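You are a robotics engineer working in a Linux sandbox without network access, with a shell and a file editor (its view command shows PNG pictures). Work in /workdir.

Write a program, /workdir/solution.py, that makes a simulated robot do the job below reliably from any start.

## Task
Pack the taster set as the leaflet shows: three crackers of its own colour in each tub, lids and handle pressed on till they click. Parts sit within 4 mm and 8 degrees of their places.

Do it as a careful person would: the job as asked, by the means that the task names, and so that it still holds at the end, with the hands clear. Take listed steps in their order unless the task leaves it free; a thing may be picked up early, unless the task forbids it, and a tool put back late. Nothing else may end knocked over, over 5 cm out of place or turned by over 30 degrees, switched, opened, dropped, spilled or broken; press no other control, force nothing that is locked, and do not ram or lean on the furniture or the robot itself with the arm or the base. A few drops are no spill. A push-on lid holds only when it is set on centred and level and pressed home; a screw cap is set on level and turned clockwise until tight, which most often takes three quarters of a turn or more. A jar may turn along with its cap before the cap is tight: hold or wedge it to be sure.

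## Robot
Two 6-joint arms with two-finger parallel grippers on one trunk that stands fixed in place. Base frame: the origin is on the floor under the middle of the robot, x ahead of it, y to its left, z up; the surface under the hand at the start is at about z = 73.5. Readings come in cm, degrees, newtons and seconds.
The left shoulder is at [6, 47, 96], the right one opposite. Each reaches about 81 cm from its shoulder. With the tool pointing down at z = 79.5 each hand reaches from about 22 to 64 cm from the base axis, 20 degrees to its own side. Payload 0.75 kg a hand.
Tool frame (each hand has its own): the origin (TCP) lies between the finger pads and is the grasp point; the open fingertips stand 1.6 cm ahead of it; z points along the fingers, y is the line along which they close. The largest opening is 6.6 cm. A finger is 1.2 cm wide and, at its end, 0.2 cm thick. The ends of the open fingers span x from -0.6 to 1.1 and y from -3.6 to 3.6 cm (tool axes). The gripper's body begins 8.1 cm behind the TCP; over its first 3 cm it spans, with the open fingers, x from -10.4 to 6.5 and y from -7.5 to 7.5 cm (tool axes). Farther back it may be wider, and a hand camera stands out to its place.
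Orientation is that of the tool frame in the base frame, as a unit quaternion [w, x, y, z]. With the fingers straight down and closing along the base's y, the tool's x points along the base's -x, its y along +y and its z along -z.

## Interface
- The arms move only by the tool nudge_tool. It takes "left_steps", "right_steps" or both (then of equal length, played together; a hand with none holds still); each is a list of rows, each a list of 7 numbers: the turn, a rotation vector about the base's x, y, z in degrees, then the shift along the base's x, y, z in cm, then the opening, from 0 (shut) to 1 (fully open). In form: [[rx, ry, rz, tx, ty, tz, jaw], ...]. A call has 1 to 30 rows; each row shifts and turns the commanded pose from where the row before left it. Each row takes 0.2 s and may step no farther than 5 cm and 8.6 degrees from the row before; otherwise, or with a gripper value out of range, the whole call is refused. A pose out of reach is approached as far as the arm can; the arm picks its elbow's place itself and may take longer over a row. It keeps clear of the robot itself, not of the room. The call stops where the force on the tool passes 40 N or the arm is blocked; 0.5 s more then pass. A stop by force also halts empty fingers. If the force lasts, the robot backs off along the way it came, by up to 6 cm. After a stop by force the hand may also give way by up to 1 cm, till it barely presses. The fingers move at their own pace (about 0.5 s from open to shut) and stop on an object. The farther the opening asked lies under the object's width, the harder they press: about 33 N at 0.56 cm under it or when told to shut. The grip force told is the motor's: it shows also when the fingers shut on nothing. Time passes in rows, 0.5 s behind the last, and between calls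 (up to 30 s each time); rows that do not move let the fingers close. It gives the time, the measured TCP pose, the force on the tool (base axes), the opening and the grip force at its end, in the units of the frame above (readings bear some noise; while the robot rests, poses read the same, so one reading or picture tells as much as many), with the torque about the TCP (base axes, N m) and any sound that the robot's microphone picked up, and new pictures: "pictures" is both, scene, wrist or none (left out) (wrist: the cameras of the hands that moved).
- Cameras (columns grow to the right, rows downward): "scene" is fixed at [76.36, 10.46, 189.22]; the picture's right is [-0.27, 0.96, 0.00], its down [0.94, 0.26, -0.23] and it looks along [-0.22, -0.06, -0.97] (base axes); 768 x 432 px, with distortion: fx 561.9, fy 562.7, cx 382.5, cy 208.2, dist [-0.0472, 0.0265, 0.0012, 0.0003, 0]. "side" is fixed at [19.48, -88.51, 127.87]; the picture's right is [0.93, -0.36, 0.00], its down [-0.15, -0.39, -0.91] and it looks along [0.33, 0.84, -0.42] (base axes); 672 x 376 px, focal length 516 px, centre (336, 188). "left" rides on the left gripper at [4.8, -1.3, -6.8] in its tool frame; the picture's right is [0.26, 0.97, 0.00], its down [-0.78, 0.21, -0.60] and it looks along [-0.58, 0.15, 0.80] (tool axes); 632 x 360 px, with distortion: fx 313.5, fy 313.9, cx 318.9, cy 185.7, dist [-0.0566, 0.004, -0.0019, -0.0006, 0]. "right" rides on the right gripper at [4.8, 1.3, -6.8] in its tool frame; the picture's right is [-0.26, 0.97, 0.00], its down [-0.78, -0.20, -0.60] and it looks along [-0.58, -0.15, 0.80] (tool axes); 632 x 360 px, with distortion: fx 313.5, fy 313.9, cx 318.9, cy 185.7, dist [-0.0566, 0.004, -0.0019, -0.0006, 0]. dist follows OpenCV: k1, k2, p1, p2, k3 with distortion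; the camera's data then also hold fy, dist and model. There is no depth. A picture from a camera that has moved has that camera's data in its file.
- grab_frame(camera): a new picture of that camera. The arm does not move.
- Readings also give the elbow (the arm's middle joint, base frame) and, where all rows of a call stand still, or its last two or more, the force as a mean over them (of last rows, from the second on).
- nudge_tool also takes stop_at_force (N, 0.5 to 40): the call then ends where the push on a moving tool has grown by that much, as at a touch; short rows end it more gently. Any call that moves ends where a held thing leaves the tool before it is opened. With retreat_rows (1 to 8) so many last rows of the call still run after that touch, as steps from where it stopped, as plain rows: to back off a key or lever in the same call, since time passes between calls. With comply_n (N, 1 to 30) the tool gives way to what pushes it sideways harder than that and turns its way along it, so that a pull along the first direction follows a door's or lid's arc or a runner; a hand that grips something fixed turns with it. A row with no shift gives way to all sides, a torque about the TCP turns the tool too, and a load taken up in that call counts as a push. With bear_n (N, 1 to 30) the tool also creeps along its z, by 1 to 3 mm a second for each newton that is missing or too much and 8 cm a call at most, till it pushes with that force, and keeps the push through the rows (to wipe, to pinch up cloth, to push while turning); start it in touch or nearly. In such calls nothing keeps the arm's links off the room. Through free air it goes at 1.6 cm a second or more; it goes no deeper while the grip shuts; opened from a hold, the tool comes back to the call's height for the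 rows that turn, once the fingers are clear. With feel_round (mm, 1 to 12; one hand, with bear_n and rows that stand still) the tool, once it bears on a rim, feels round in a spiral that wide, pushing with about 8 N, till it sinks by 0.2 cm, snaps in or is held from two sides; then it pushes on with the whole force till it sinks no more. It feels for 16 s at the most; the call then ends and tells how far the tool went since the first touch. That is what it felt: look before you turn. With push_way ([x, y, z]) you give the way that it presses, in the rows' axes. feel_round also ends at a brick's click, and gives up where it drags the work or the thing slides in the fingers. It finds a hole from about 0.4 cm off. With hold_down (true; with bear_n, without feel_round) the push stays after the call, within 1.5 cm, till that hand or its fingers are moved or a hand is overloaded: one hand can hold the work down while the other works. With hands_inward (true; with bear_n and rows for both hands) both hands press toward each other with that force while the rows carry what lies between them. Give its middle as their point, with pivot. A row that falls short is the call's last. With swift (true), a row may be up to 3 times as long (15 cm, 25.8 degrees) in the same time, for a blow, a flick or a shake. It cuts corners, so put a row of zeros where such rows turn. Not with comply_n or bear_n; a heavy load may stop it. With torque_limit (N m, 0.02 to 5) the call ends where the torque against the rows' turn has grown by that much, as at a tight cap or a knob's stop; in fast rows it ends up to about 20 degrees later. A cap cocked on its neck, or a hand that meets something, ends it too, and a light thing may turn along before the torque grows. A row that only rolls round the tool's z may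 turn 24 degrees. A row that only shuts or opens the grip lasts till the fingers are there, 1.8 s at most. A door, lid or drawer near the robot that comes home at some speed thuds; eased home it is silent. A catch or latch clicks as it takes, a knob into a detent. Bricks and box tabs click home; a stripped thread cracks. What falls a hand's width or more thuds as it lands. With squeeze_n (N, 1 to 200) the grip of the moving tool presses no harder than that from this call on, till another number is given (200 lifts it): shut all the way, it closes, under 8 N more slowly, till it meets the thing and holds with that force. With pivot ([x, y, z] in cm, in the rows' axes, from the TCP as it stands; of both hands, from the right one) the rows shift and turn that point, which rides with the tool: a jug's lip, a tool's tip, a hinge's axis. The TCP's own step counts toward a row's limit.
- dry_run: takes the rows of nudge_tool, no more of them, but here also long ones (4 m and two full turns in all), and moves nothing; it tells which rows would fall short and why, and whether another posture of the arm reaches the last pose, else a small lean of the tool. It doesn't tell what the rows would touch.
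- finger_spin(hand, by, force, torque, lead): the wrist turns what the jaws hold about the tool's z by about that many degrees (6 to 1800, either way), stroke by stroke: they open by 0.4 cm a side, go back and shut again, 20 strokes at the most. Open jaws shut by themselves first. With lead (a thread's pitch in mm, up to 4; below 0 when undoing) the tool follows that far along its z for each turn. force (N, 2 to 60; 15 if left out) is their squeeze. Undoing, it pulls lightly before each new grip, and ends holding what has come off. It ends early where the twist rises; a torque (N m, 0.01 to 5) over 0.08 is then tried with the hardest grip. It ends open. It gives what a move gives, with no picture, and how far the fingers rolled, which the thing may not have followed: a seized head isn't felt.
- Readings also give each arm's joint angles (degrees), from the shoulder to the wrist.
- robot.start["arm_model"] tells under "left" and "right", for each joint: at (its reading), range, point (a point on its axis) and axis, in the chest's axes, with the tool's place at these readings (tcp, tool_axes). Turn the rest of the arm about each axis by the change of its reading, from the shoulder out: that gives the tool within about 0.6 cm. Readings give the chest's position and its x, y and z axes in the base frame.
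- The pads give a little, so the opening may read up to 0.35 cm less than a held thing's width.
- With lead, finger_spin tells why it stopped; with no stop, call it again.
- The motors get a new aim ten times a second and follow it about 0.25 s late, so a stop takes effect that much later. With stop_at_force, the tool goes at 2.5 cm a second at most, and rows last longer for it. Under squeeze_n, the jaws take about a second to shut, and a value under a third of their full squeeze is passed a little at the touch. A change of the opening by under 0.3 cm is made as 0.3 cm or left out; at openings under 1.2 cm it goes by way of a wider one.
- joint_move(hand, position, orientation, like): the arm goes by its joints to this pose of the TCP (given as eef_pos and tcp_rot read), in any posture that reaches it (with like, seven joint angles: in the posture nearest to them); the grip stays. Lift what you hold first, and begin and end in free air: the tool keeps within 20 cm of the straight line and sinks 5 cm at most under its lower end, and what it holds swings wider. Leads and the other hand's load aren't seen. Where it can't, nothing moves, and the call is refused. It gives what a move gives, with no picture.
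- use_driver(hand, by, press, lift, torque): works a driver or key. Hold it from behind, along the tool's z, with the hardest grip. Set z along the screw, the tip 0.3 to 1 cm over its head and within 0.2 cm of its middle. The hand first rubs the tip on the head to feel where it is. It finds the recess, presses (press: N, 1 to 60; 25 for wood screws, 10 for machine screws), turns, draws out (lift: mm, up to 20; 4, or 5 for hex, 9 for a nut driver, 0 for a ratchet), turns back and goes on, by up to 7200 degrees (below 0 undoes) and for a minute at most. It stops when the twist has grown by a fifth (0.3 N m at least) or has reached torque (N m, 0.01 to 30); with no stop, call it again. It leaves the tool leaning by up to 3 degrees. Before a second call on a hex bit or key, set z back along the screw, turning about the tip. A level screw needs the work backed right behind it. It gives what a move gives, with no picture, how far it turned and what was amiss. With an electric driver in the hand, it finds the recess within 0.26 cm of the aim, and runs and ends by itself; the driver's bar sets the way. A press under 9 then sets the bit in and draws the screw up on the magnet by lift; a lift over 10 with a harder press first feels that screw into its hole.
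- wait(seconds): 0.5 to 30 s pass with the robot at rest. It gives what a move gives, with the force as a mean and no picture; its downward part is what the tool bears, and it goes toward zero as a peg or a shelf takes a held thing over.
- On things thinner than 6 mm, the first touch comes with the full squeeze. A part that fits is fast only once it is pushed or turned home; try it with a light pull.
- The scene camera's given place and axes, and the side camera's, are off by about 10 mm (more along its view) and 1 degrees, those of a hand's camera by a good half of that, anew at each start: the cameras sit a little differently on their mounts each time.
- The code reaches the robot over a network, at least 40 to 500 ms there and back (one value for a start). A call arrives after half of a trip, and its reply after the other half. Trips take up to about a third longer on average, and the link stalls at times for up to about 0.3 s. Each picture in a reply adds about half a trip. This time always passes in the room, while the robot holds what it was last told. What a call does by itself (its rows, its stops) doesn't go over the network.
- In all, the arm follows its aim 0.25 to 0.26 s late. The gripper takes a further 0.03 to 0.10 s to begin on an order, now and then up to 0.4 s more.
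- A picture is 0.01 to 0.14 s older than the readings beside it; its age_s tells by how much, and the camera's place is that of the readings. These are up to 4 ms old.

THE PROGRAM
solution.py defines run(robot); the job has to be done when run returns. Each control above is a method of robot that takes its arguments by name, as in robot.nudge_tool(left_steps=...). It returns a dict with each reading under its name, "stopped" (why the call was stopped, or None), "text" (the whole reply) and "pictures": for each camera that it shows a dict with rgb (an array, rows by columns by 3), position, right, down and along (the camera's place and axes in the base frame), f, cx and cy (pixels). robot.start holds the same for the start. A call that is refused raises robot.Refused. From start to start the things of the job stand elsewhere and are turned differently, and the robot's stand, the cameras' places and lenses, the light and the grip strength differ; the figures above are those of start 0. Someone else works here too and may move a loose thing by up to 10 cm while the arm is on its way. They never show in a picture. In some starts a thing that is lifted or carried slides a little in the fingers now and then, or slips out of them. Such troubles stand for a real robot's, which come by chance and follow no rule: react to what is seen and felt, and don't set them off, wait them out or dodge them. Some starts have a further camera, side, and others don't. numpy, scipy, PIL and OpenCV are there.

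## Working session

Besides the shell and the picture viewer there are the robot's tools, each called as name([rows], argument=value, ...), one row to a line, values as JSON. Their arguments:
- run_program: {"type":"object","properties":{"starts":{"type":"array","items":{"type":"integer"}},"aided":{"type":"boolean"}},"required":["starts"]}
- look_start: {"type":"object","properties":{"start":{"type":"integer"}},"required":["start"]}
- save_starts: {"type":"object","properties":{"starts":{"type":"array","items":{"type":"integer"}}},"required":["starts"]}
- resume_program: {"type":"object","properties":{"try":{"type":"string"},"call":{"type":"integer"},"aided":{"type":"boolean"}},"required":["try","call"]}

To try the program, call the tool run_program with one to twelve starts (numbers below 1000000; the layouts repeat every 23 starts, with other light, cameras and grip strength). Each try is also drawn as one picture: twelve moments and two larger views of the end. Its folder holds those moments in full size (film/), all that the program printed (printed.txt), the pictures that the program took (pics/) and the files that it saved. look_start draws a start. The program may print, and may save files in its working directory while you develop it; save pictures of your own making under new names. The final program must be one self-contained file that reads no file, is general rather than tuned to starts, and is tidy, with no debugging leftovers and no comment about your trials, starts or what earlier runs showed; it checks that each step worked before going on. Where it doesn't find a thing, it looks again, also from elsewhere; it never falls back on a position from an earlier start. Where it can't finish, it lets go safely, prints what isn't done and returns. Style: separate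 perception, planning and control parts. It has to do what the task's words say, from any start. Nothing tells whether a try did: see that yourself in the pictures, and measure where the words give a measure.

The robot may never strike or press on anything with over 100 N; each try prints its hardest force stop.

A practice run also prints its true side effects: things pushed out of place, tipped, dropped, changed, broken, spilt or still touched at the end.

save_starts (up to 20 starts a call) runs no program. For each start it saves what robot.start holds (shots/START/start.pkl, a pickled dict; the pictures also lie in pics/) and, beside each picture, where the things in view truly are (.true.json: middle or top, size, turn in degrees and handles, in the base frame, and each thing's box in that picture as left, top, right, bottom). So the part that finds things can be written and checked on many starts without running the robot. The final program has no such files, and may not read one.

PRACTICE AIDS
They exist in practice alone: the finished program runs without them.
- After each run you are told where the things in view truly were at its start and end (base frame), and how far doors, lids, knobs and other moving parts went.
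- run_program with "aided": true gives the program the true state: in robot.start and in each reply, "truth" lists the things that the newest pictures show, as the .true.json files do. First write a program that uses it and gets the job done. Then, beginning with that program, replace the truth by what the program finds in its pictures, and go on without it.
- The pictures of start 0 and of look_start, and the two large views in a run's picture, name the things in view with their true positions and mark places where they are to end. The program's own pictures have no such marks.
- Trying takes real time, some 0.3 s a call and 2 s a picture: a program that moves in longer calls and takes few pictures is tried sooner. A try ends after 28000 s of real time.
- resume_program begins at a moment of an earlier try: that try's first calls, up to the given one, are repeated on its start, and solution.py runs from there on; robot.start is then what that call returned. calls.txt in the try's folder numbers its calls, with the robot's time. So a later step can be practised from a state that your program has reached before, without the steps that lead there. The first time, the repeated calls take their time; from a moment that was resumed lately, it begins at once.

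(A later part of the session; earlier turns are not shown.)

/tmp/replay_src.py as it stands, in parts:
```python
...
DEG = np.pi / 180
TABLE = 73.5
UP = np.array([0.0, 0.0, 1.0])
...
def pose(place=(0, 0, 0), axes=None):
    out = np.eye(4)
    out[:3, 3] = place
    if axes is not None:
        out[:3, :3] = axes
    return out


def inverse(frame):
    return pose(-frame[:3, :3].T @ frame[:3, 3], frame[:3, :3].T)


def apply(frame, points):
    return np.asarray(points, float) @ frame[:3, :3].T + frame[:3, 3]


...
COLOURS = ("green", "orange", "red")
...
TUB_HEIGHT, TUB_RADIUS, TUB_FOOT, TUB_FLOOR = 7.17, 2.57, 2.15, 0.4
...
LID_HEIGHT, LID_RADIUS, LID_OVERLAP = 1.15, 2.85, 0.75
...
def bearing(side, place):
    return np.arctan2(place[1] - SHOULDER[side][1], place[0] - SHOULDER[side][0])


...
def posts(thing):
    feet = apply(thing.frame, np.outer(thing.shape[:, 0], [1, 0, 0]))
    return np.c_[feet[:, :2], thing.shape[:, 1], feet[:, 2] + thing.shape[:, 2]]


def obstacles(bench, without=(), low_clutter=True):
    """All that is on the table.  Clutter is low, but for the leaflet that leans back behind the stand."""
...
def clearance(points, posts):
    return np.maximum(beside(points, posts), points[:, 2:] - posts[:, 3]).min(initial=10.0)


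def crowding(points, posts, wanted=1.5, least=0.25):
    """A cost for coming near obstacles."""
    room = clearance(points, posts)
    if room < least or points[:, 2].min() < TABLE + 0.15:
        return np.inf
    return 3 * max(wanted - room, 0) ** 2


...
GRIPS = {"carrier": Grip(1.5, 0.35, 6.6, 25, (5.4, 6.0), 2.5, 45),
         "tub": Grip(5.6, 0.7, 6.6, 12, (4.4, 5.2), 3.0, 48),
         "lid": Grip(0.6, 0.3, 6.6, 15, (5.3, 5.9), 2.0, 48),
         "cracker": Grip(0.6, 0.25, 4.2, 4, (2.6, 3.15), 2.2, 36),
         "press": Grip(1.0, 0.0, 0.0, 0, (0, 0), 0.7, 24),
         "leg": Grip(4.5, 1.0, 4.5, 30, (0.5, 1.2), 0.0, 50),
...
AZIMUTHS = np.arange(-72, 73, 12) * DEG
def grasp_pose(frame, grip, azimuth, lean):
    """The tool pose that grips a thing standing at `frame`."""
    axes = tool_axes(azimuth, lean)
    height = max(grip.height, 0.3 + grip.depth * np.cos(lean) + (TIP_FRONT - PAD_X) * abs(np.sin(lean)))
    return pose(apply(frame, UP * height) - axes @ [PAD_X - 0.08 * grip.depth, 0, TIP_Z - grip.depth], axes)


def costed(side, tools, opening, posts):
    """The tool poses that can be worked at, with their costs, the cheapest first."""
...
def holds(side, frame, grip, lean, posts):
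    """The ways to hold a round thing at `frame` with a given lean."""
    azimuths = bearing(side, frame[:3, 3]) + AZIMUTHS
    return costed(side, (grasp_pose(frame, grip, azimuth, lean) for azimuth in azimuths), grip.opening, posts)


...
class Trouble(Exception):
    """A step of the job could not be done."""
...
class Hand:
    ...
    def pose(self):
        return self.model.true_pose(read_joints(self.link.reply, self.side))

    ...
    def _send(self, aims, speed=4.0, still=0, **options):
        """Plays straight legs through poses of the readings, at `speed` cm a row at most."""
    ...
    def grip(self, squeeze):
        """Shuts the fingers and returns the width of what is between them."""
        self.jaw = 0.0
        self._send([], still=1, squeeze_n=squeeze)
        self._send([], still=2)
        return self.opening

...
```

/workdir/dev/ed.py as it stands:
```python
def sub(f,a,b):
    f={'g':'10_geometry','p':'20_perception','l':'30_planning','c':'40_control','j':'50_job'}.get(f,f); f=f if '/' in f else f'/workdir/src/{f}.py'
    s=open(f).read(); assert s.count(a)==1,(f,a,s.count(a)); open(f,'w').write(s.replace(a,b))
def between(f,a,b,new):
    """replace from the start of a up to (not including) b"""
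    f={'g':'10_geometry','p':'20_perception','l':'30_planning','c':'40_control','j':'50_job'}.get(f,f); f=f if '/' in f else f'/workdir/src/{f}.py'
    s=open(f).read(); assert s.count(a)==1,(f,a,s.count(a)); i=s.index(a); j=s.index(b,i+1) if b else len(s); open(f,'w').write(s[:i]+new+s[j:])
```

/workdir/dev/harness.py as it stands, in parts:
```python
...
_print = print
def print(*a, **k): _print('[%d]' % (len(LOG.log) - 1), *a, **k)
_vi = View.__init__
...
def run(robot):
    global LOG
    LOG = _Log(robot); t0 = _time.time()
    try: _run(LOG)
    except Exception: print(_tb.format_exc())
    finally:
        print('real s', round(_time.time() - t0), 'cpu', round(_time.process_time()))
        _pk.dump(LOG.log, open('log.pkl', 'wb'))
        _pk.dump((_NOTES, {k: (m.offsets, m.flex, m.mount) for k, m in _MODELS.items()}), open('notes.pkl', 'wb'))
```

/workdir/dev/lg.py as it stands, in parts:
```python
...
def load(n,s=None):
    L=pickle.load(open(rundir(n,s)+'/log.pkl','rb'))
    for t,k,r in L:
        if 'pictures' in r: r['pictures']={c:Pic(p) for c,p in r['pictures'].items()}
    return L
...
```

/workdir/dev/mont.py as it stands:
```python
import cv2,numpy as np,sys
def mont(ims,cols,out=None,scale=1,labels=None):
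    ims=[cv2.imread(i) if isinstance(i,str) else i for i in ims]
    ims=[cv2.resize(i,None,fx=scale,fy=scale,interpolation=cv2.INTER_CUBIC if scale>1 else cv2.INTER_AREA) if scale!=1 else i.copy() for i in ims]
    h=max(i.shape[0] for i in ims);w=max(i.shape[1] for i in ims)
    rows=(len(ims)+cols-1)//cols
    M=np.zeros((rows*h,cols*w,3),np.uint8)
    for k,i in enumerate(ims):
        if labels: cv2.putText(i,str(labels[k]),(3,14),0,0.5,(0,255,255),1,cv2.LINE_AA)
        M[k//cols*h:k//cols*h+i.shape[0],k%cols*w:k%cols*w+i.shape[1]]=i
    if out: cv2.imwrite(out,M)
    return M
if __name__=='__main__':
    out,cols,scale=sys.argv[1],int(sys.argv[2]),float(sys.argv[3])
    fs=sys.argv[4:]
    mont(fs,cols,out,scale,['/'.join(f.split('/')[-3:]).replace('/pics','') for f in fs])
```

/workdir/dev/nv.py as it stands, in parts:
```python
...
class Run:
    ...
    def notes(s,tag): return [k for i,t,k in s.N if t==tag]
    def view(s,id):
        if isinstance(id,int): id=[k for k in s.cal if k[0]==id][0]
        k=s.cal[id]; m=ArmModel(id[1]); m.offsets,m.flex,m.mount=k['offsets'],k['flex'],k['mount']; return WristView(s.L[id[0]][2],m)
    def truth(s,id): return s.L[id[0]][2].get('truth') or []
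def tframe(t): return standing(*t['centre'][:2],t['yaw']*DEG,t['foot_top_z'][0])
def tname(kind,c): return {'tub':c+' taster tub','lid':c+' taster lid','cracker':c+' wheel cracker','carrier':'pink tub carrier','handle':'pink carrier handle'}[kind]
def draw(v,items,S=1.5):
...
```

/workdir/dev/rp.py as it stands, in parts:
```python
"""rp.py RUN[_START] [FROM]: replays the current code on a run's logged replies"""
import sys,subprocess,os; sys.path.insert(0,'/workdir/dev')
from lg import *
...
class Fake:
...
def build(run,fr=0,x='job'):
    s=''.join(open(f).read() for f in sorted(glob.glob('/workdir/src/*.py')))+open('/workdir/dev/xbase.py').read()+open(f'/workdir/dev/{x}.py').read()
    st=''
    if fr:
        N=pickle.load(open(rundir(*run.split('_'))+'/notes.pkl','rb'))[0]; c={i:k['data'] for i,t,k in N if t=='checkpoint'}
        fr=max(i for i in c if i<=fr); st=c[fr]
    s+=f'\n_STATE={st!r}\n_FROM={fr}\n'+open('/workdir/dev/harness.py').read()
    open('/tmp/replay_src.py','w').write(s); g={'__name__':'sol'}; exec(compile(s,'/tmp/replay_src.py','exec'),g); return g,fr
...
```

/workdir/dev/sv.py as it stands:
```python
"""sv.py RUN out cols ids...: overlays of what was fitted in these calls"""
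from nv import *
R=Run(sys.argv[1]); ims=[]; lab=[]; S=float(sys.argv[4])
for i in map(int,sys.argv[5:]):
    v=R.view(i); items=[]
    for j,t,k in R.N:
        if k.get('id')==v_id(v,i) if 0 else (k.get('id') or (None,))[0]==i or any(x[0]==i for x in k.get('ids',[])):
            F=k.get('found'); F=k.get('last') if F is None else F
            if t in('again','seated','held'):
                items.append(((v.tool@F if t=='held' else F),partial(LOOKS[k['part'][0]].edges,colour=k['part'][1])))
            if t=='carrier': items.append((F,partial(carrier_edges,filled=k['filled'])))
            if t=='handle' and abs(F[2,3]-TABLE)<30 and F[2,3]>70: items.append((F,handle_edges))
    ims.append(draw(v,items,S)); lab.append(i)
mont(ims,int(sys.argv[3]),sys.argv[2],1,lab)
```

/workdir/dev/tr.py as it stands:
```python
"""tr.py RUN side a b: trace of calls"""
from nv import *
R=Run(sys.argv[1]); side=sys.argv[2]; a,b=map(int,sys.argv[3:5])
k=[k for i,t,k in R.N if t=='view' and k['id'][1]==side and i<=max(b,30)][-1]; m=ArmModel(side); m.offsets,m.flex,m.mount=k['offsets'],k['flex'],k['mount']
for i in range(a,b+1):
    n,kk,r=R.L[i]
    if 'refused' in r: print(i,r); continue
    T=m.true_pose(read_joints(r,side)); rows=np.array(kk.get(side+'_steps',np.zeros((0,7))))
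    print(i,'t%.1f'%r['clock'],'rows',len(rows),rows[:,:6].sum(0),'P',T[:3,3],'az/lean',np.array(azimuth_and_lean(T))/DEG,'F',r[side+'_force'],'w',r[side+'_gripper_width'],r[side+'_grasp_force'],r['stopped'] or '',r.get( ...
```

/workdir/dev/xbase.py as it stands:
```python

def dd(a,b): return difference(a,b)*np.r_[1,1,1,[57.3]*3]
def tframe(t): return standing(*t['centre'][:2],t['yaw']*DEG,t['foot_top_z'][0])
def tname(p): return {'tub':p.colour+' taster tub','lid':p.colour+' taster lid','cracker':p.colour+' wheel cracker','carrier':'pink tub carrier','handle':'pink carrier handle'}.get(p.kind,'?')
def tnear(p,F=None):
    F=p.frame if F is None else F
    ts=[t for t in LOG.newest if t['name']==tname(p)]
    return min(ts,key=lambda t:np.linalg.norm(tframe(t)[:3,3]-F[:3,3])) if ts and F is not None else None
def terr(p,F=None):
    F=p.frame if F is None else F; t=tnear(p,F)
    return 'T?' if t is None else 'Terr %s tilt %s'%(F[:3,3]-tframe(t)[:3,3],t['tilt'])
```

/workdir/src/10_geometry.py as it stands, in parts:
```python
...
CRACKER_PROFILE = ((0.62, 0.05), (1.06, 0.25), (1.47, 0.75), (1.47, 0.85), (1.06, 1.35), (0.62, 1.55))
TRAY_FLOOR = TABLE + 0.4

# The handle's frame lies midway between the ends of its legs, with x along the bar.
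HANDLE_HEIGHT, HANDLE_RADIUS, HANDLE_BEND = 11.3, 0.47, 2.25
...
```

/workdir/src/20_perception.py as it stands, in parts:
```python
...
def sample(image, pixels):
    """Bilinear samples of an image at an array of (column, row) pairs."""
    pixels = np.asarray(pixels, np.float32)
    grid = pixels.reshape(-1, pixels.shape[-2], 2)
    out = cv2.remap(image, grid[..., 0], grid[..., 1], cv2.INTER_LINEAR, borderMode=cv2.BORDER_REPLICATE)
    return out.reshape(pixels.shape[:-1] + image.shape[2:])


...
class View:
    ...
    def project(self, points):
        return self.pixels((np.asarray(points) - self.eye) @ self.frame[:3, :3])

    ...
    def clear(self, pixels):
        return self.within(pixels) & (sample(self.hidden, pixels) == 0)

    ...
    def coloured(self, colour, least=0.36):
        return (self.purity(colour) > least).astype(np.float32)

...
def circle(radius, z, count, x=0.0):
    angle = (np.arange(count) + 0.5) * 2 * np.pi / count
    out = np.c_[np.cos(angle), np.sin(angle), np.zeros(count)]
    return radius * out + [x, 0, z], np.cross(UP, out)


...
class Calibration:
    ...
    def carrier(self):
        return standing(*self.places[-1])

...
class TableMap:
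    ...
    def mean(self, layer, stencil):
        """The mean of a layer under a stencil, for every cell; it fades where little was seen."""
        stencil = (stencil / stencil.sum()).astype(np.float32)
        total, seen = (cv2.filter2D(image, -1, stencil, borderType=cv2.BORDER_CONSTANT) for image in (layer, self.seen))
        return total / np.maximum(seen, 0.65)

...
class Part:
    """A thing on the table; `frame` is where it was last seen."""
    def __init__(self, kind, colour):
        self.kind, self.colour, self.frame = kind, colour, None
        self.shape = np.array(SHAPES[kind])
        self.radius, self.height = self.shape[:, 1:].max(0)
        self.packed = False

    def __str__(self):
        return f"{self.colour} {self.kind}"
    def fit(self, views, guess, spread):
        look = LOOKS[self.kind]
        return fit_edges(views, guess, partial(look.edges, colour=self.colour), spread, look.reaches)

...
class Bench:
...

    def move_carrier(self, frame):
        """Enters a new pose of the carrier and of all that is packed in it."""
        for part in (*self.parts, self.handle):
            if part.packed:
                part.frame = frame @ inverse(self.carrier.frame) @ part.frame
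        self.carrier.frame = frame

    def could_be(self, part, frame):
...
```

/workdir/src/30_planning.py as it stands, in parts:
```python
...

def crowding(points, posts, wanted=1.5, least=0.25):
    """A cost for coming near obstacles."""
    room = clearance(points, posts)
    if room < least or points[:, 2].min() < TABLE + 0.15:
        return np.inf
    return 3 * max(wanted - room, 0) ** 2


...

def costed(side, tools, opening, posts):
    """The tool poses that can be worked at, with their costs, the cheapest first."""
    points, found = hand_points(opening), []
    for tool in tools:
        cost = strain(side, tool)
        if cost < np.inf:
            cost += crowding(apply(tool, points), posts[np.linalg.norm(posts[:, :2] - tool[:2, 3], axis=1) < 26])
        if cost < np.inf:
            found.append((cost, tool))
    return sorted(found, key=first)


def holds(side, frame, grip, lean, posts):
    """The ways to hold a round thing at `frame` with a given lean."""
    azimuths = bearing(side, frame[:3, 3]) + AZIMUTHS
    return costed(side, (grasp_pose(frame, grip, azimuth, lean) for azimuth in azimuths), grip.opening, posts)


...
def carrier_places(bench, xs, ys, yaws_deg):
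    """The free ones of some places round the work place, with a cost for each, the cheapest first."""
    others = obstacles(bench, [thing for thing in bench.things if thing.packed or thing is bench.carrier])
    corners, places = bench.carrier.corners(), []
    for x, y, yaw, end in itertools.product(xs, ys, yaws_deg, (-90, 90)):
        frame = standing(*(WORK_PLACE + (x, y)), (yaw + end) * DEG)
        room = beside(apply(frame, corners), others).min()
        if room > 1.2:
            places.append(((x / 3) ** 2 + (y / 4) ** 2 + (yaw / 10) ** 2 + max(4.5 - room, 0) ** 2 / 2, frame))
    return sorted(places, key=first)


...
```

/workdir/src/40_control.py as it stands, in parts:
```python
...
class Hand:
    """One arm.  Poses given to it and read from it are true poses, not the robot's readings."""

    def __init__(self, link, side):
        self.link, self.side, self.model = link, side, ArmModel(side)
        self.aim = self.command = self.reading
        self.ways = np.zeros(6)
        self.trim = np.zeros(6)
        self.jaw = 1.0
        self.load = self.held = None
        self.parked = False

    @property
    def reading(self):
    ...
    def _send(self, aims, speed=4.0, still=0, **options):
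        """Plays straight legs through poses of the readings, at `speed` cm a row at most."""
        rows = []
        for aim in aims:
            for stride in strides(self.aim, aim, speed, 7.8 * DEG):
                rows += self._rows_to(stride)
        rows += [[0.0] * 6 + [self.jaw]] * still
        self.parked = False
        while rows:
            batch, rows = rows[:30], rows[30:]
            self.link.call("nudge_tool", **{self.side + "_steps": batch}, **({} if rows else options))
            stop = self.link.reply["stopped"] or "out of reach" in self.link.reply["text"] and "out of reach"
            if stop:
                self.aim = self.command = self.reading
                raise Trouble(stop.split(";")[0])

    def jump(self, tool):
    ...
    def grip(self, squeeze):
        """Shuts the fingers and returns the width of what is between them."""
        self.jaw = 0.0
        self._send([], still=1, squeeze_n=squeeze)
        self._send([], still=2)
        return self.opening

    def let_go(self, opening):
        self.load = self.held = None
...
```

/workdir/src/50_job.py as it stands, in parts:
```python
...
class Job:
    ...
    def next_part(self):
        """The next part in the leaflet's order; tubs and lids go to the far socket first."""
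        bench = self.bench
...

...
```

```bash
cd /workdir; cat > /tmp/e3.py <<'E'
import sys; sys.path.insert(0,'/workdir/dev')
from ed import *
sub('/workdir/dev/harness.py','''def print(*a, **k): _print('[%d]' % (len(LOG.log) - 1), *a, **k)''','''_LINES = []
def print(*a, **k):
    s = '[%d] ' % (len(LOG.log) - 1) + ' '.join(map(str, a)); _LINES.append(s)
    if _LOUD: _print(s)
    elif not s.split('] ', 1)[1].startswith((' ', 'stock', 'CHECK', 'calib')): _print(s[:130] if 'Trace' not in s else s[-500:])
_LOUD = __name__ == 'sol\'''')
sub('/workdir/dev/harness.py','''        _pk.dump(LOG.log''','''        open('dbg.txt', 'w').write('\\n'.join(_LINES) + '\\n')
        _pk.dump(LOG.log''')
E
python /tmp/e3.py
cat > dev/cp.py <<'E'
"""state(run,call): the job at a checkpoint, under the current code"""
from rp import *
def state(run,fr):
    g,fr=build(run,fr); L=load(*run.split('_')); g['LOG']=g['_Log'](Fake(L,fr)); job=g['resumed'](); job.link.reply=g['LOG'].start
    return g,job
E
cd dev; cat > t15.py <<'E'
from cp import *
for run,fr in (('25_3',251),('25_5',242),('25_12',285)):
    g,job=state(run,fr); globals().update({k:v for k,v in g.items() if k[0]!='_' and k!='print'}); b=job.bench; lid=job.next_part(); tub=b.tubs[lid.colour]
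    seat=tub.frame@pose(UP*(TUB_HEIGHT-LID_OVERLAP)); ps=obstacles(b,(lid,tub),low_clutter=False)
    print(run,lid,lid.frame[:3,3],seat[:3,3])
    for lean in range(0,49,4):
        print(lean,[(len(holds(s,lid.frame,GRIPS['lid'],lean*DEG,ps)),len(holds(s,lid.frame,GRIPS['lid'],lean*DEG,ps[:0])),len(holds(s,seat,GRIPS['lid'],lean*DEG,ps)),len(holds(s,seat,GRIPS['lid'],lean*DEG,ps[:0]))) for s in ['right']],end=' ')
    print()
E
python t15.py; grep -n -E "red|Packing" ../runs/025_start14/printed.txt | grep -v stock | sed -n '14,42p' | cut -c1-200
```

```text
<function run at 0x7fb4b9692200> red lid [ 59.44 -32.45  73.18] [28.53 10.11 80.64]
0 [(0, 0, 0, 0)] 4 [(0, 0, 0, 0)] 8 [(0, 0, 0, 0)] 12 [(0, 0, 7, 7)] 16 [(0, 0, 9, 9)] 20 [(0, 0, 11, 11)] 24 [(0, 0, 11, 11)] 28 [(0, 0, 11, 11)] 32 [(0, 0, 13, 13)] 36 [(0, 0, 12, 13)] 40 [(0, 0, 9, 13)] 44 [(0, 0, 6, 12)] 48 [(0, 0, 6, 12)] 
<function run at 0x7fb4b8a4b9c0> green lid [ 72.97 -22.62  73.36] [28.7  10.2  80.68]
0 [(0, 0, 0, 0)] 4 [(0, 0, 0, 0)] 8 [(0, 0, 0, 0)] 12 [(0, 0, 7, 7)] 16 [(0, 0, 9, 9)] 20 [(0, 0, 11, 11)] 24 [(0, 0, 11, 11)] 28 [(0, 0, 11, 11)] 32 [(0, 0, 11, 11)] 36 [(0, 0, 12, 13)] 40 [(0, 0, 9, 13)] 44 [(0, 0, 6, 12)] 48 [(0, 0, 6, 12)] 
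<function run at 0x7fb4b62c4360> orange lid [ 73.79 -29.53  73.27] [28.96  3.35 80.59]
0 [(0, 0, 13, 13)] 4 [(0, 0, 13, 13)] 8 [(0, 0, 13, 13)] 12 [(0, 0, 13, 13)] 16 [(0, 0, 13, 13)] 20 [(0, 0, 13, 13)] 24 [(0, 0, 13, 13)] 28 [(0, 0, 13, 13)] 32 [(0, 0, 13, 13)] 36 [(0, 0, 9, 13)] 40 [(0, 0, 8, 12)] 44 [(0, 0, 5, 10)] 48 [(0, 0, 6, 12)] 
148:[246]   find red cracker [ 0.01 -0.05  0.01] (39 0.97) Terr [0.12 0.79 0.  ] tilt 0
149:[248]   find red cracker [-0.    0.01  0.  ] (35 0.88) Terr [0.12 0.8  0.01] tilt 0
152:[252]   seated red tub [ 0.04 -0.12  0.01 -0.2  -0.09 -0.  ] True (137 0.95) Terr [0.83 0.47 0.01] tilt 0
154:[257]   let go red cracker [30.9  -1.45 80.55] F [1.3, -0.9, 4.2] w 2.89
155:[260]   seated red tub [-0.07  0.2   0.01  0.07 -0.1   0.  ] False (29 0.19) Terr [ 0.72  0.8  -3.79] tilt 1
156:[260] Packing the red cracker: the red tub is not in its socket.
163:[280] Packing the green cracker: the green cracker is not where it was.
167:[301] !! stopped in row 16 (left hand): the force on the tool passed its limit at 40 N (the readings are from after the stop); the commanded pose is now the measured one None
168:[301] Packing the green cracker: stopped in row 16 (left hand): the force on the tool passed its limit at 40 N (the readings are from after the stop).
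173:[321] Packing the green cracker: the green cracker is not where it was.
180:[348] Packing the green cracker: the fingers did not close well on the green cracker.
```

```bash
cd /workdir/dev; python tr.py 25_14 left 251 260; python sv.py 25_14 ../v/a.png 2 1 252 255 260; sed -n '150,156p' ../runs/025_start14/printed.txt | cut -c1-200;  python - <<'E'
from nv import *
R=Run('25_14')
for i in range(255,261):
    print(i,[(t['name'][:3]+t['name'].split()[-1],t['centre'],t['tilt']) for t in R.L[i][2].get('truth') or [] if 'red' in t['name'] and t['centre'][0]<35])
import collections
for s in (3,5,9,11,12,14):
    R=Run(f'25_{s}'); C=collections.defaultdict(list)
    for k in R.notes('arrive'): C[k['tol']].append(k['n'])
    print(s,{k:(round(np.mean(v),1),max(v)) for k,v in sorted(C.items())})
E
```

```text
251 t472.8 rows 2 [0. 0. 0. 0. 0. 0.] P [53.48 44.35 75.77] az/lean [-2.69  3.93] F [-2.7, 0.9, 4.2] w 2.89 4.5   
252 t477.8 rows 22 [ -0.21  -0.35 -60.18 -19.34 -44.83  10.04] P [34.87 -0.66 85.49] az/lean [-62.94   4.14] F [-9.3, 13.2, 0.0] w 2.89 4.5   PIC
253 t478.8 rows 2 [-1.51  1.02  0.25 -4.24 -1.17  1.02] P [30.74 -1.58 85.12] az/lean [-62.84   3.33] F [9.6, -17.6, -4.5] w 2.89 4.2   
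254 t480.4 rows 5 [ 1.38  0.69 -0.01 -0.11  0.22 -3.28] P [30.76 -1.64 83.74] az/lean [-62.62   3.7 ] F [-0.1, -0.7, 4.5] w 2.89 4.2   
255 t482.0 rows 5 [ 0.   -0.02 -0.09  0.33  0.13 -0.04] P [31.05 -1.56 83.64] az/lean [-62.48   4.01] F [0.9, -0.7, 3.6] w 2.89 4.0   
256 t482.8 rows 1 [0. 0. 0. 0. 0. 0.] P [31.04 -1.55 83.59] az/lean [-62.53   3.86] F [-1.0, 1.5, 3.1] w 2.89 3.9   PIC
257 t484.0 rows 3 [ 0.   -0.01  0.    0.01 -0.   -1.2 ] P [31.03 -1.46 82.42] az/lean [-62.55   3.85] F [1.3, -0.9, 4.2] w 2.89 4.6   
258 t485.5 rows 1 [0. 0. 0. 0. 0. 0.] P [31.01 -1.43 82.42] az/lean [-62.56   3.85] F [2.1, -3.8, 1.0] w 3.17 0.1   
259 t486.6 rows 3 [-1.69 -0.9   0.04  0.23 -0.42  4.9 ] P [30.94 -1.36 85.18] az/lean [-62.7   3.5] F [2.6, -2.9, -6.2] w 3.17 0.1   
260 t487.6 rows 2 [-0.01  0.02 -0.08 -0.03  0.02  1.  ] P [31.   -1.47 86.27] az/lean [-62.83   3.5 ] F [1.4, -3.3, -5.8] w 3.17 0.0   PIC
[251]   grip 2.89 4.5 at [-0.05 -0.07 -0.01 -0.49 -0.25  0.27]
[252]   held [ 0.01 -0.03  0.   -1.36 -0.18  0.11] (20 0.87) Terr [0.81 0.57 0.02] tilt 1
[252]   seated red tub [ 0.04 -0.12  0.01 -0.2  -0.09 -0.  ] True (137 0.95) Terr [0.83 0.47 0.01] tilt 0
[256]   held [ 0.   -0.02  0.01 -1.4  -0.16  0.16] (20 0.87) Terr [0.82 0.47 0.02] tilt 2
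[257]   let go red cracker [30.9  -1.45 80.55] F [1.3, -0.9, 4.2] w 2.89
[260]   seated red tub [-0.07  0.2   0.01  0.07 -0.1   0.  ] False (29 0.19) Terr [ 0.72  0.8  -3.79] tilt 1
[260] Packing the red cracker: the red tub is not in its socket.
255 [('redtub', [30.1, -2.0, 77.8], 0), ('redcracker', [30.1, -2.0, 82.6], 2), ('redcracker', [30.3, -1.9, 75.4], 0)]
256 [('redtub', [30.1, -2.0, 77.8], 0), ('redcracker', [30.1, -2.0, 82.6], 2), ('redcracker', [30.3, -1.9, 75.4], 0)]
257 [('redtub', [30.1, -2.0, 77.8], 0), ('redcracker', [30.1, -1.9, 81.4], 2), ('redcracker', [30.3, -1.9, 75.4], 0)]
258 [('redtub', [30.1, -2.0, 77.8], 1), ('redcracker', [29.7, -2.5, 77.1], 174), ('redcracker', [30.5, -1.7, 75.4], 1)]
259 [('redtub', [30.0, -1.9, 80.6], 1), ('redcracker', [29.6, -2.3, 79.9], 173), ('redcracker', [30.4, -1.6, 78.2], 1)]
260 [('redtub', [30.1, -2.0, 81.7], 1), ('redcracker', [29.7, -2.5, 81.0], 173), ('redcracker', [30.5, -1.7, 79.3], 1)]
3 {0.1: (np.float64(2.3), 4), 0.15: (np.float64(2.3), 3), 0.2: (np.float64(1.8), 4), 0.4: (np.float64(1.0), 1)}
5 {0.1: (np.float64(1.8), 3), 0.15: (np.float64(2.5), 3), 0.2: (np.float64(1.9), 4), 0.4: (np.float64(1.0), 1)}
9 {0.1: (np.float64(1.9), 4), 0.12: (np.float64(2.0), 2), 0.15: (np.float64(2.1), 4), 0.2: (np.float64(1.7), 3), 0.3: (np.float64(1.0), 1), 0.4: (np.float64(2.0), 2), 0.5: (np.float64(1.0), 1)}
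11 {0.1: (np.float64(1.8), 4), 0.12: (np.float64(1.0), 1), 0.15: (np.float64(1.4), 3), 0.2: (np.float64(1.3), 3), 0.3: (np.float64(1.0), 1), 0.4: (np.float64(1.0), 1), 0.5: (np.float64(1.0), 1)}
12 {0.1: (np.float64(2.6), 5), 0.15: (np.float64(2.8), 5), 0.2: (np.float64(1.7), 3), 0.4: (np.float64(1.0), 1)}
14 {0.1: (np.float64(2.1), 5), 0.15: (np.float64(3.5), 5), 0.2: (np.float64(1.4), 4), 0.4: (np.float64(1.0), 1)}Traceback (most recent call last):
  File "/workdir/dev/sv.py", line 5, in <module>
    v=R.view(i); items=[]
  File "/workdir/dev/nv.py", line 9, in view
    if isinstance(id,int): id=[k for k in s.cal if k[0]==id][0]
                              ~~~~~~~~~~~~~~~~~~~~~~~~~~~~~~^^^
IndexError: list index out of range
```

View /workdir/v/a.png

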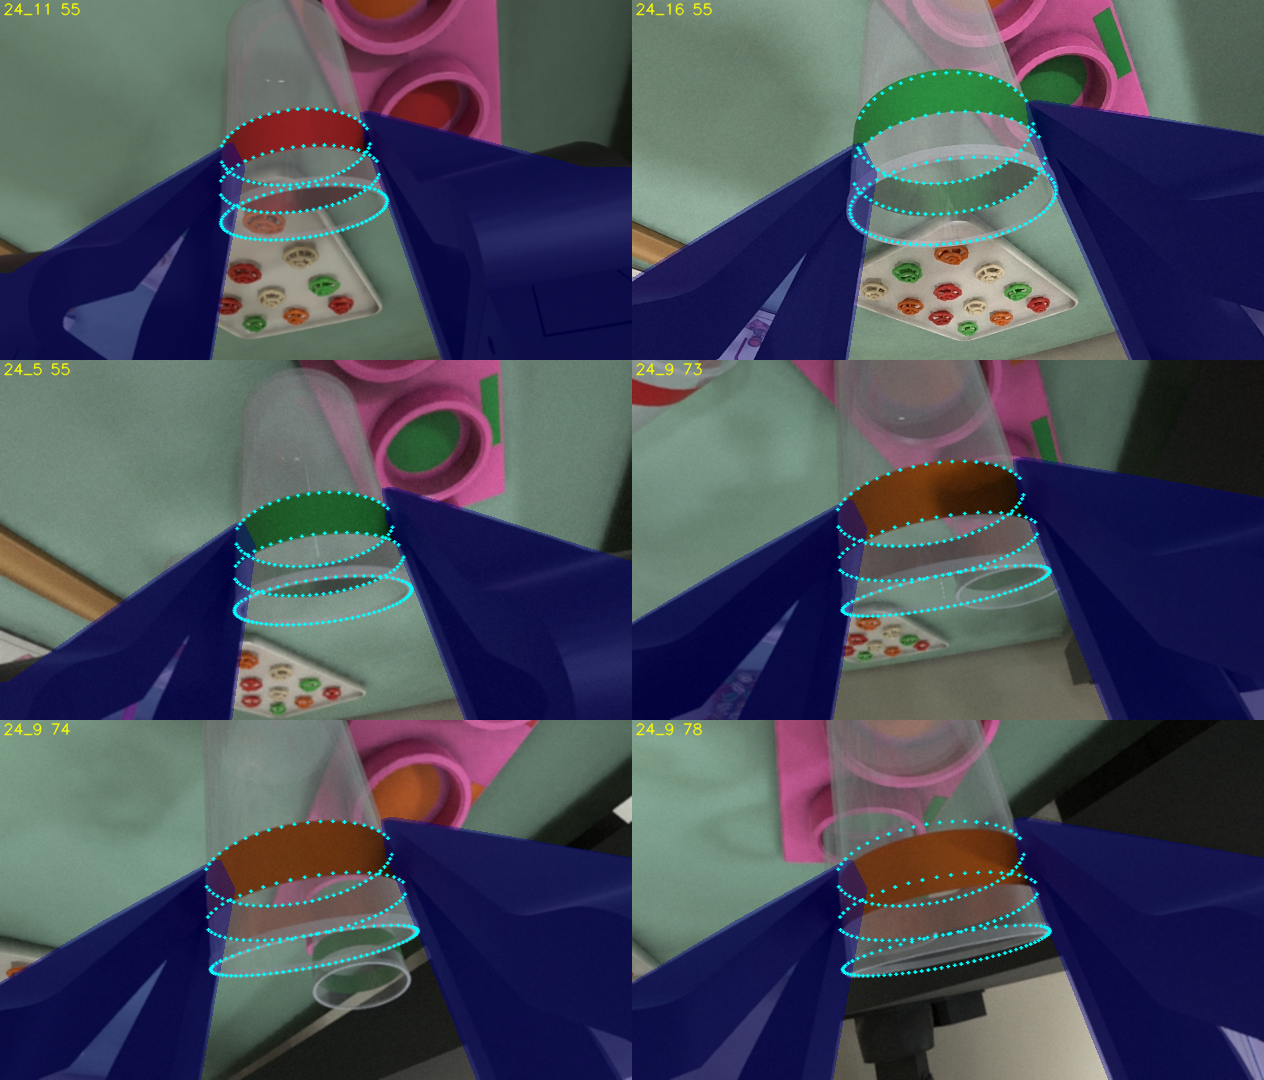

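View /workdir/start0/pics/000_scene.png

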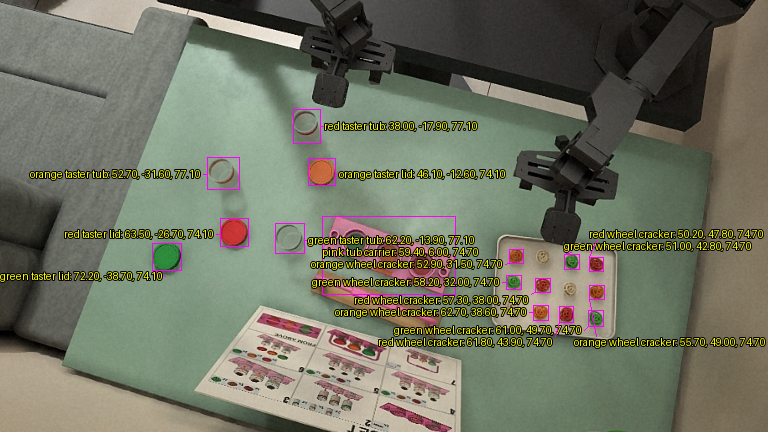

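View /workdir/runs/025_start11/film.png

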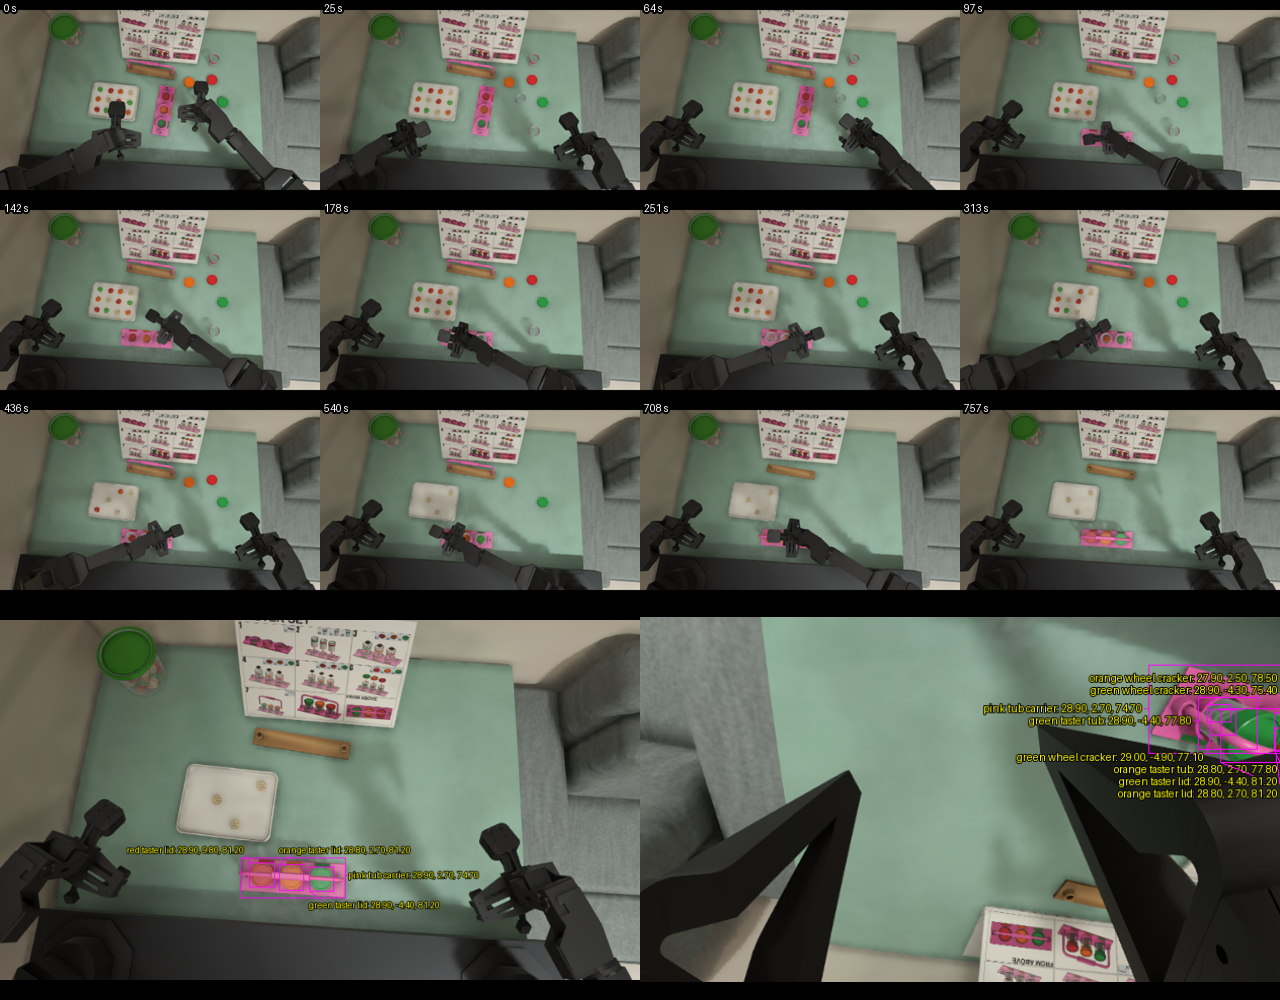

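```bash
cd /workdir/runs; python - <<'E'
import re,glob
for f in sorted(glob.glob('/workdir/runs/02[1-5]*/printed.txt')):
    o=[];prev=None
    for l in open(f):
        if ' press [' in l:
            F=float(re.findall(r'\[([^\]]*)\]',l)[2].split(',')[2])
            if 'snap' in l: o.append((prev,F))
            prev=F
    if o: print(f.split('/')[3],o)
E
cd ../dev; grep -n -B6 -A3 "MOVED red" ../runs/024_start10/printed.txt | cut -c1-170; python tr.py 24_10 right 84 89;  grep -n -B3 -A8 "258\] !! MOVED" ../runs/024_start10/printed.txt | cut -c1-170
```

```text
021_start1 [(14.9, 19.2), (24.3, 25.4)]
022_start4 [(24.4, 29.4), (22.1, 28.2), (11.8, 15.7), (10.6, 13.3)]
022_start6 [(13.5, 18.6), (22.8, 28.9), (25.7, 31.7), (9.9, 13.9)]
022_start7 [(17.7, 24.4), (14.7, 20.0), (14.2, 20.8), (18.2, 21.3)]
024_start10 [(12.4, 18.4), (22.7, 28.4), (20.5, 23.3), (24.6, 26.9)]
024_start17 [(18.0, 21.4)]
024_start8 [(18.9, 20.9), (13.3, 16.0), (17.8, 23.7), (15.0, 18.9)]
025_start11 [(22.5, 25.9), (17.2, 22.0), (23.0, 27.3), (20.4, 20.5)]
025_start12 [(21.4, 25.7)]
025_start9 [(12.8, 16.9), (14.5, 19.5), (21.8, 26.7), (17.0, 21.1)]
54-[78]   IN [('otu', [0.1, 0.0, 4.3], 0)]
55-[78] CHECKPOINT red tub
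56-[78]   plan right cost 6.5 lean 44 az -0>73
57-[79]   find red tub [ 0.04 -0.18  0.15] (161 0.89) Terr [ 0.94 -0.04  0.15] tilt 0
58-[82]   find red tub [-0.08  0.03 -0.03] (153 0.94) Terr [ 0.86 -0.01  0.13] tilt 0
59-[87]   grip 4.7 9.6 at [-0.05 -0.14 -0.09  0.08 -0.28 -0.21]
60:[88] !! MOVED red taster lid [65.0, -18.6, 74.1] 80.0 [64.1, -17.6, 74.1] 77.0 0
61-[88]   held [-0.39 -0.04  0.3   0.03 -3.59 -0.04] (106 0.77) Terr [ 1.77 -1.15  1.55] tilt 29
62-[88]   carrier [ 0.08  0.06 -0.02 -0.13 -0.56  0.4 ] (78 0.93) Terr [ 0.77  0.1  -0.02] tilt 0
63-[91]   arrive 2 [-0.01 -0.02  0.  ] [-0.08 -0.08  0.18]
84 t200.6 rows 5 [ 0.    0.    0.   -0.32  0.04 -0.38] P [ 75.7  -36.    83.35] az/lean [ 8.95 44.69] F [0.5, 0.0, 4.1] w 6.59 0.0   
85 t202.2 rows 4 [-0.01 -0.   -0.02 -0.01 -0.01 -2.99] P [ 75.55 -36.02  80.08] az/lean [ 8.97 44.29] F [-8.5, -1.0, 4.3] w 6.59 0.1   
86 t204.4 rows 1 [0. 0. 0. 0. 0. 0.] P [ 75.64 -35.98  80.08] az/lean [ 9.33 44.69] F [-11.0, -1.3, 6.3] w 4.72 10.2   
87 t205.6 rows 2 [0. 0. 0. 0. 0. 0.] P [ 75.67 -35.94  80.12] az/lean [ 9.26 44.7 ] F [1.6, -0.1, 3.1] w 4.7 9.6   
88 t211.2 rows 24 [-23.24   9.85 125.53 -39.79  31.77   4.59] P [35.81 -4.12 83.34] az/lean [133.39  11.73] F [11.3, 14.9, -3.9] w 4.7 9.5   PIC
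89 t213.1 rows 4 [21.72 20.39 -0.92 -6.61 -0.92 -0.08] P [29.2  -5.21 83.46] az/lean [133.79  40.53] F [8.3, 8.9, -4.5] w 4.7 9.9   
176-[256]   IN [('rtu', [-0.0, 0.1, 4.3], 0), ('rcr', [-0.1, -0.1, 5.2], 0), ('rcr', [-0.5, -0.1, 1.9], 0), ('rcr', [0.3, 0.5, 3.6], 180)]
177-[256] CHECKPOINT green lid
178-[256]   plan right cost 0.6 lean 20 az -0>-0
179:[258] !! MOVED green taster lid [48.4, -12.8, 74.1] -35.0 [53.0, -9.0, 74.1] -35.0 0
180-[258]   find green lid [ 4.86  3.71 -0.19] (72 1.00) Terr [0.72 0.   0.01] tilt 0
181-[258]   plan right cost 0.6 lean 20 az -0>-0
182-[259] !! MOVED green taster lid [53.0, -9.0, 74.1] -35.0 [54.2, -7.9, 74.1] -35.0 0
183-[259]   find green lid [1.25 1.08 0.01] (72 1.00) Terr [ 0.76 -0.01  0.02] tilt 0
184-[259]   plan right cost 0.9 lean 20 az -0>-0
185-[260]   find green lid [-0.03 -0.01  0.03] (71 0.99) Terr [ 0.74 -0.02  0.05] tilt 0
186-[263]   find green lid [-0.02 -0.01  0.  ] (66 0.93) Terr [ 0.71 -0.03  0.05] tilt 0
187-[266]   grip 5.67 15.7 at [-0.02 -0.03  0.    0.22 -0.31  0.24]
```

```bash
cd /workdir/dev; grep -l "left the tool" ../runs/*/calls.txt ../runs/*/printed.txt | head; python - <<'E'
from lg import *
import os
for d in sorted(glob.glob('/workdir/runs/*')):
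    f=d+'/printed.txt'
    if os.path.exists(f) and 'left the tool' in open(f).read():
        L=pickle.load(open(d+'/log.pkl','rb'))
        for i,(n,k,r) in enumerate(L):
            if r.get('stopped') and 'left the' in r['stopped']:
                print(d,i,r['stopped'],'|',r['text'][:300]); print(np.array(k.get('right_steps',k.get('left_steps'))))
E
```

```text
../runs/020_start1/printed.txt
/workdir/runs/020_start1 448 stopped in row 2 (right hand): the held thing left the tool; the commanded pose is now the measured one | clock: 877.8
left_eef_pos: [27.73, 36.23, 103.22]
left_tcp_rot: [-0.014, 0.211, 0.977, 0.002]
left_force: [0.4, -0.1, -0.1]
left_wrist_torque: [0.02, -0.02, 0.01]
left_gripper_width: 6.59
left_grasp_force: 0.1
left_joint angles: [26.3, -20.7, 0.0, 116.4, 0.1, 85.9, 1.9]
left_elbow: [1.51, 49.19, 126
[[-0.54  0.28 -0.   -0.1  -0.2  -0.31  0.  ]
 [-0.54  0.28 -0.   -0.1  -0.2  -0.31  0.  ]]
```

```bash
cd /workdir; cat > /tmp/e4.py <<'E'
import sys; sys.path.insert(0,'/workdir/dev')
from ed import *
# ---- geometry
sub('g','''TRAY_FLOOR = TABLE + 0.4
''','''TRAY_FLOOR = TABLE + 0.4
LID_ON_TUB = pose(UP * (TUB_HEIGHT - LID_OVERLAP))
''')
# ---- planning
sub('l','''def crowding(points, posts, wanted=1.5, least=0.25):
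    """A cost for coming near obstacles."""
    room = clearance(points, posts)
    if room < least or points[:, 2].min() < TABLE + 0.15:
        return np.inf
    return 3 * max(wanted - room, 0) ** 2
''','''def crowding(points, posts, floor):
    """A cost for coming near obstacles."""
    room = clearance(points, posts)
    if room < 0.25 or points[:, 2].min() < floor + 0.15:
        return np.inf
    return 3 * max(1.5 - room, 0) ** 2
''')
sub('l','''def costed(side, tools, opening, posts):''','''def costed(side, tools, opening, posts, floor=TABLE):''')
sub('l''','''            cost += crowding(apply(tool, points), posts[np.linalg.norm(posts[:, :2] - tool[:2, 3], axis=1) < 26])''','''            near = np.linalg.norm(posts[:, :2] - tool[:2, 3], axis=1) < 26
            cost += crowding(apply(tool, points), posts[near], floor)''')
sub('l','''    azimuths = bearing(side, frame[:3, 3]) + AZIMUTHS
    return costed(side, (grasp_pose(frame, grip, azimuth, lean) for azimuth in azimuths), grip.opening, posts)''','''    tools = [grasp_pose(frame, grip, azimuth, lean) for azimuth in bearing(side, frame[:3, 3]) + AZIMUTHS]
    return costed(side, tools, grip.opening, posts, min(frame[2, 3], TABLE))''')
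sub('l','''obstacles(bench, [thing for thing in bench.things if thing.packed or thing is bench.carrier])''','''obstacles(bench, bench.moving_with(bench.carrier))''')
# ---- control
sub('c','''        self.load = self.held = None
        self.parked = False

''','''        self.load = self.held = self.width = None
        self.parked = False

''')
sub('c','''            stop = self.link.reply["stopped"] or "out of reach" in self.link.reply["text"] and "out of reach"
            if stop:
                self.aim = self.command = self.reading
                raise Trouble(stop.split(";")[0])
''','''            self._check()

    def _check(self):
        """Raises if the last call was cut short or the load is gone."""
        stop = self.link.reply["stopped"] or ""
        if "out of reach" in self.link.reply["text"]:
            stop = stop or f"a pose is out of the {self.side} hand's reach"
        if stop:
            self.aim = self.command = self.reading
        if self.load is not None and ("left the tool" in stop or self.opening < self.width / 2):
            stop, self.load = f"the {self.load} has slipped out of the fingers", None
        if stop:
            raise Trouble(stop.split(";")[0])
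''')
sub('c','''        self._send([], still=2)
        return self.opening
''','''        self._send([], still=2)
        self.width = self.opening
        return self.width
''')
sub('c','''    """One arm.  Poses given to it and read from it are true poses, not the robot's readings."""
''','''    """One arm.  Poses given to it and read from it are true poses, not the robot's readings.

    `load` is the thing that it holds and `held` that thing's pose in the tool's frame.
    """
''')
# ---- perception
sub('p','''        self.packed = False

''','''        self.packed, self.failures = False, 0

''')
sub('p','''    def move_carrier(self, frame):
        """Enters a new pose of the carrier and of all that is packed in it."""
        for part in (*self.parts, self.handle):
            if part.packed:
                part.frame = frame @ inverse(self.carrier.frame) @ part.frame
        self.carrier.frame = frame
''','''    def moving_with(self, thing):
        """A thing and, if it is the carrier, all that is packed in it."""
        return [other for other in self.things if other is thing or other.packed and thing is self.carrier]

    def move_carrier(self, frame):
        for part in self.moving_with(self.carrier):
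            if part is not self.carrier:
                part.frame = frame @ inverse(self.carrier.frame) @ part.frame
        self.carrier.frame = frame
''')
E
python /tmp/e4.py; cd dev; cat > t16.py <<'E'
# can a lid on its tub be told from an open tub?
from nv import *
for run in ('25_9','25_11','24_8','24_10','22_6'):
    R=Run(run); o={True:[],False:[]}
    for id in R.cal:
        T={t['name']:t for t in R.truth(id)}
        if id[0]<200 or 'pink tub carrier' not in T: continue
        v=None
        for c in COLOURS:
            t=T.get(c+' taster tub')
            if not t or t['foot_top_z'][0]<74: continue
            l=T.get(c+' taster lid'); on=bool(l and l['centre'][2]>81 and l['centre'][2]<81.6 and np.hypot(*np.subtract(l['centre'],t['centre'])[:2])<.4)
            if l and not on and l['centre'][2]>75: continue
            k=[k for j,tt,k in R.N if tt=='seated' and k['part'][1]==c and k['found'] is not None]
            F=k[-1]['found']@LID_ON_TUB; v=v or R.view(id)
            px=v.project(apply(F,np.vstack([circle(r,LID_HEIGHT,n)[0] for r,n in((.7,6),(1.5,12),(2.1,18),(2.6,24))])))
            ok=v.clear(px)
            if ok.mean()<.8 or np.linalg.norm(v.eye-F[:3,3])>36: continue
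            f=Part('lid',c).fit([v],F,np.r_[.5,.5,.2,[2*DEG]*3])
            o[on].append((sample(v.coloured(c),px[ok]).mean(),f.share,f.agreeing))
    for on in o:
        a=np.array(o[on]); print(run,on,len(a),'cover',np.percentile(a[:,0],[0,10,50,90,100]),'share',np.percentile(a[:,1],[0,10,50,90,100]))
E
python t16.py
```

```text
25_9 True 14 cover [0.9  0.9  0.96 1.   1.  ] share [0.64 0.69 0.76 0.9  0.98]
25_9 False 6 cover [0.08 0.09 0.14 0.19 0.2 ] share [0.1  0.1  0.18 0.25 0.28]
25_11 True 13 cover [0.5  0.71 1.   1.   1.  ] share [0.51 0.56 0.74 0.92 1.  ]
25_11 False 8 cover [0.09 0.1  0.2  0.34 0.45] share [0.14 0.14 0.23 0.35 0.52]
24_8 True 19 cover [0.63 0.77 0.95 1.   1.  ] share [0.5  0.58 0.72 0.86 0.96]
24_8 False 17 cover [0.   0.1  0.15 0.37 0.52] share [0.08 0.1  0.21 0.34 0.51]
24_10 True 18 cover [0.63 0.7  0.99 1.   1.  ] share [0.36 0.59 0.74 0.85 1.  ]
24_10 False 7 cover [0.   0.06 0.15 0.25 0.38] share [0.05 0.09 0.12 0.28 0.32]
22_6 True 15 cover [0.7  0.78 1.   1.   1.  ] share [0.6  0.62 0.76 0.88 0.95]
22_6 False 6 cover [0.15 0.15 0.17 0.24 0.28] share [0.1  0.1  0.13 0.25 0.29]
```

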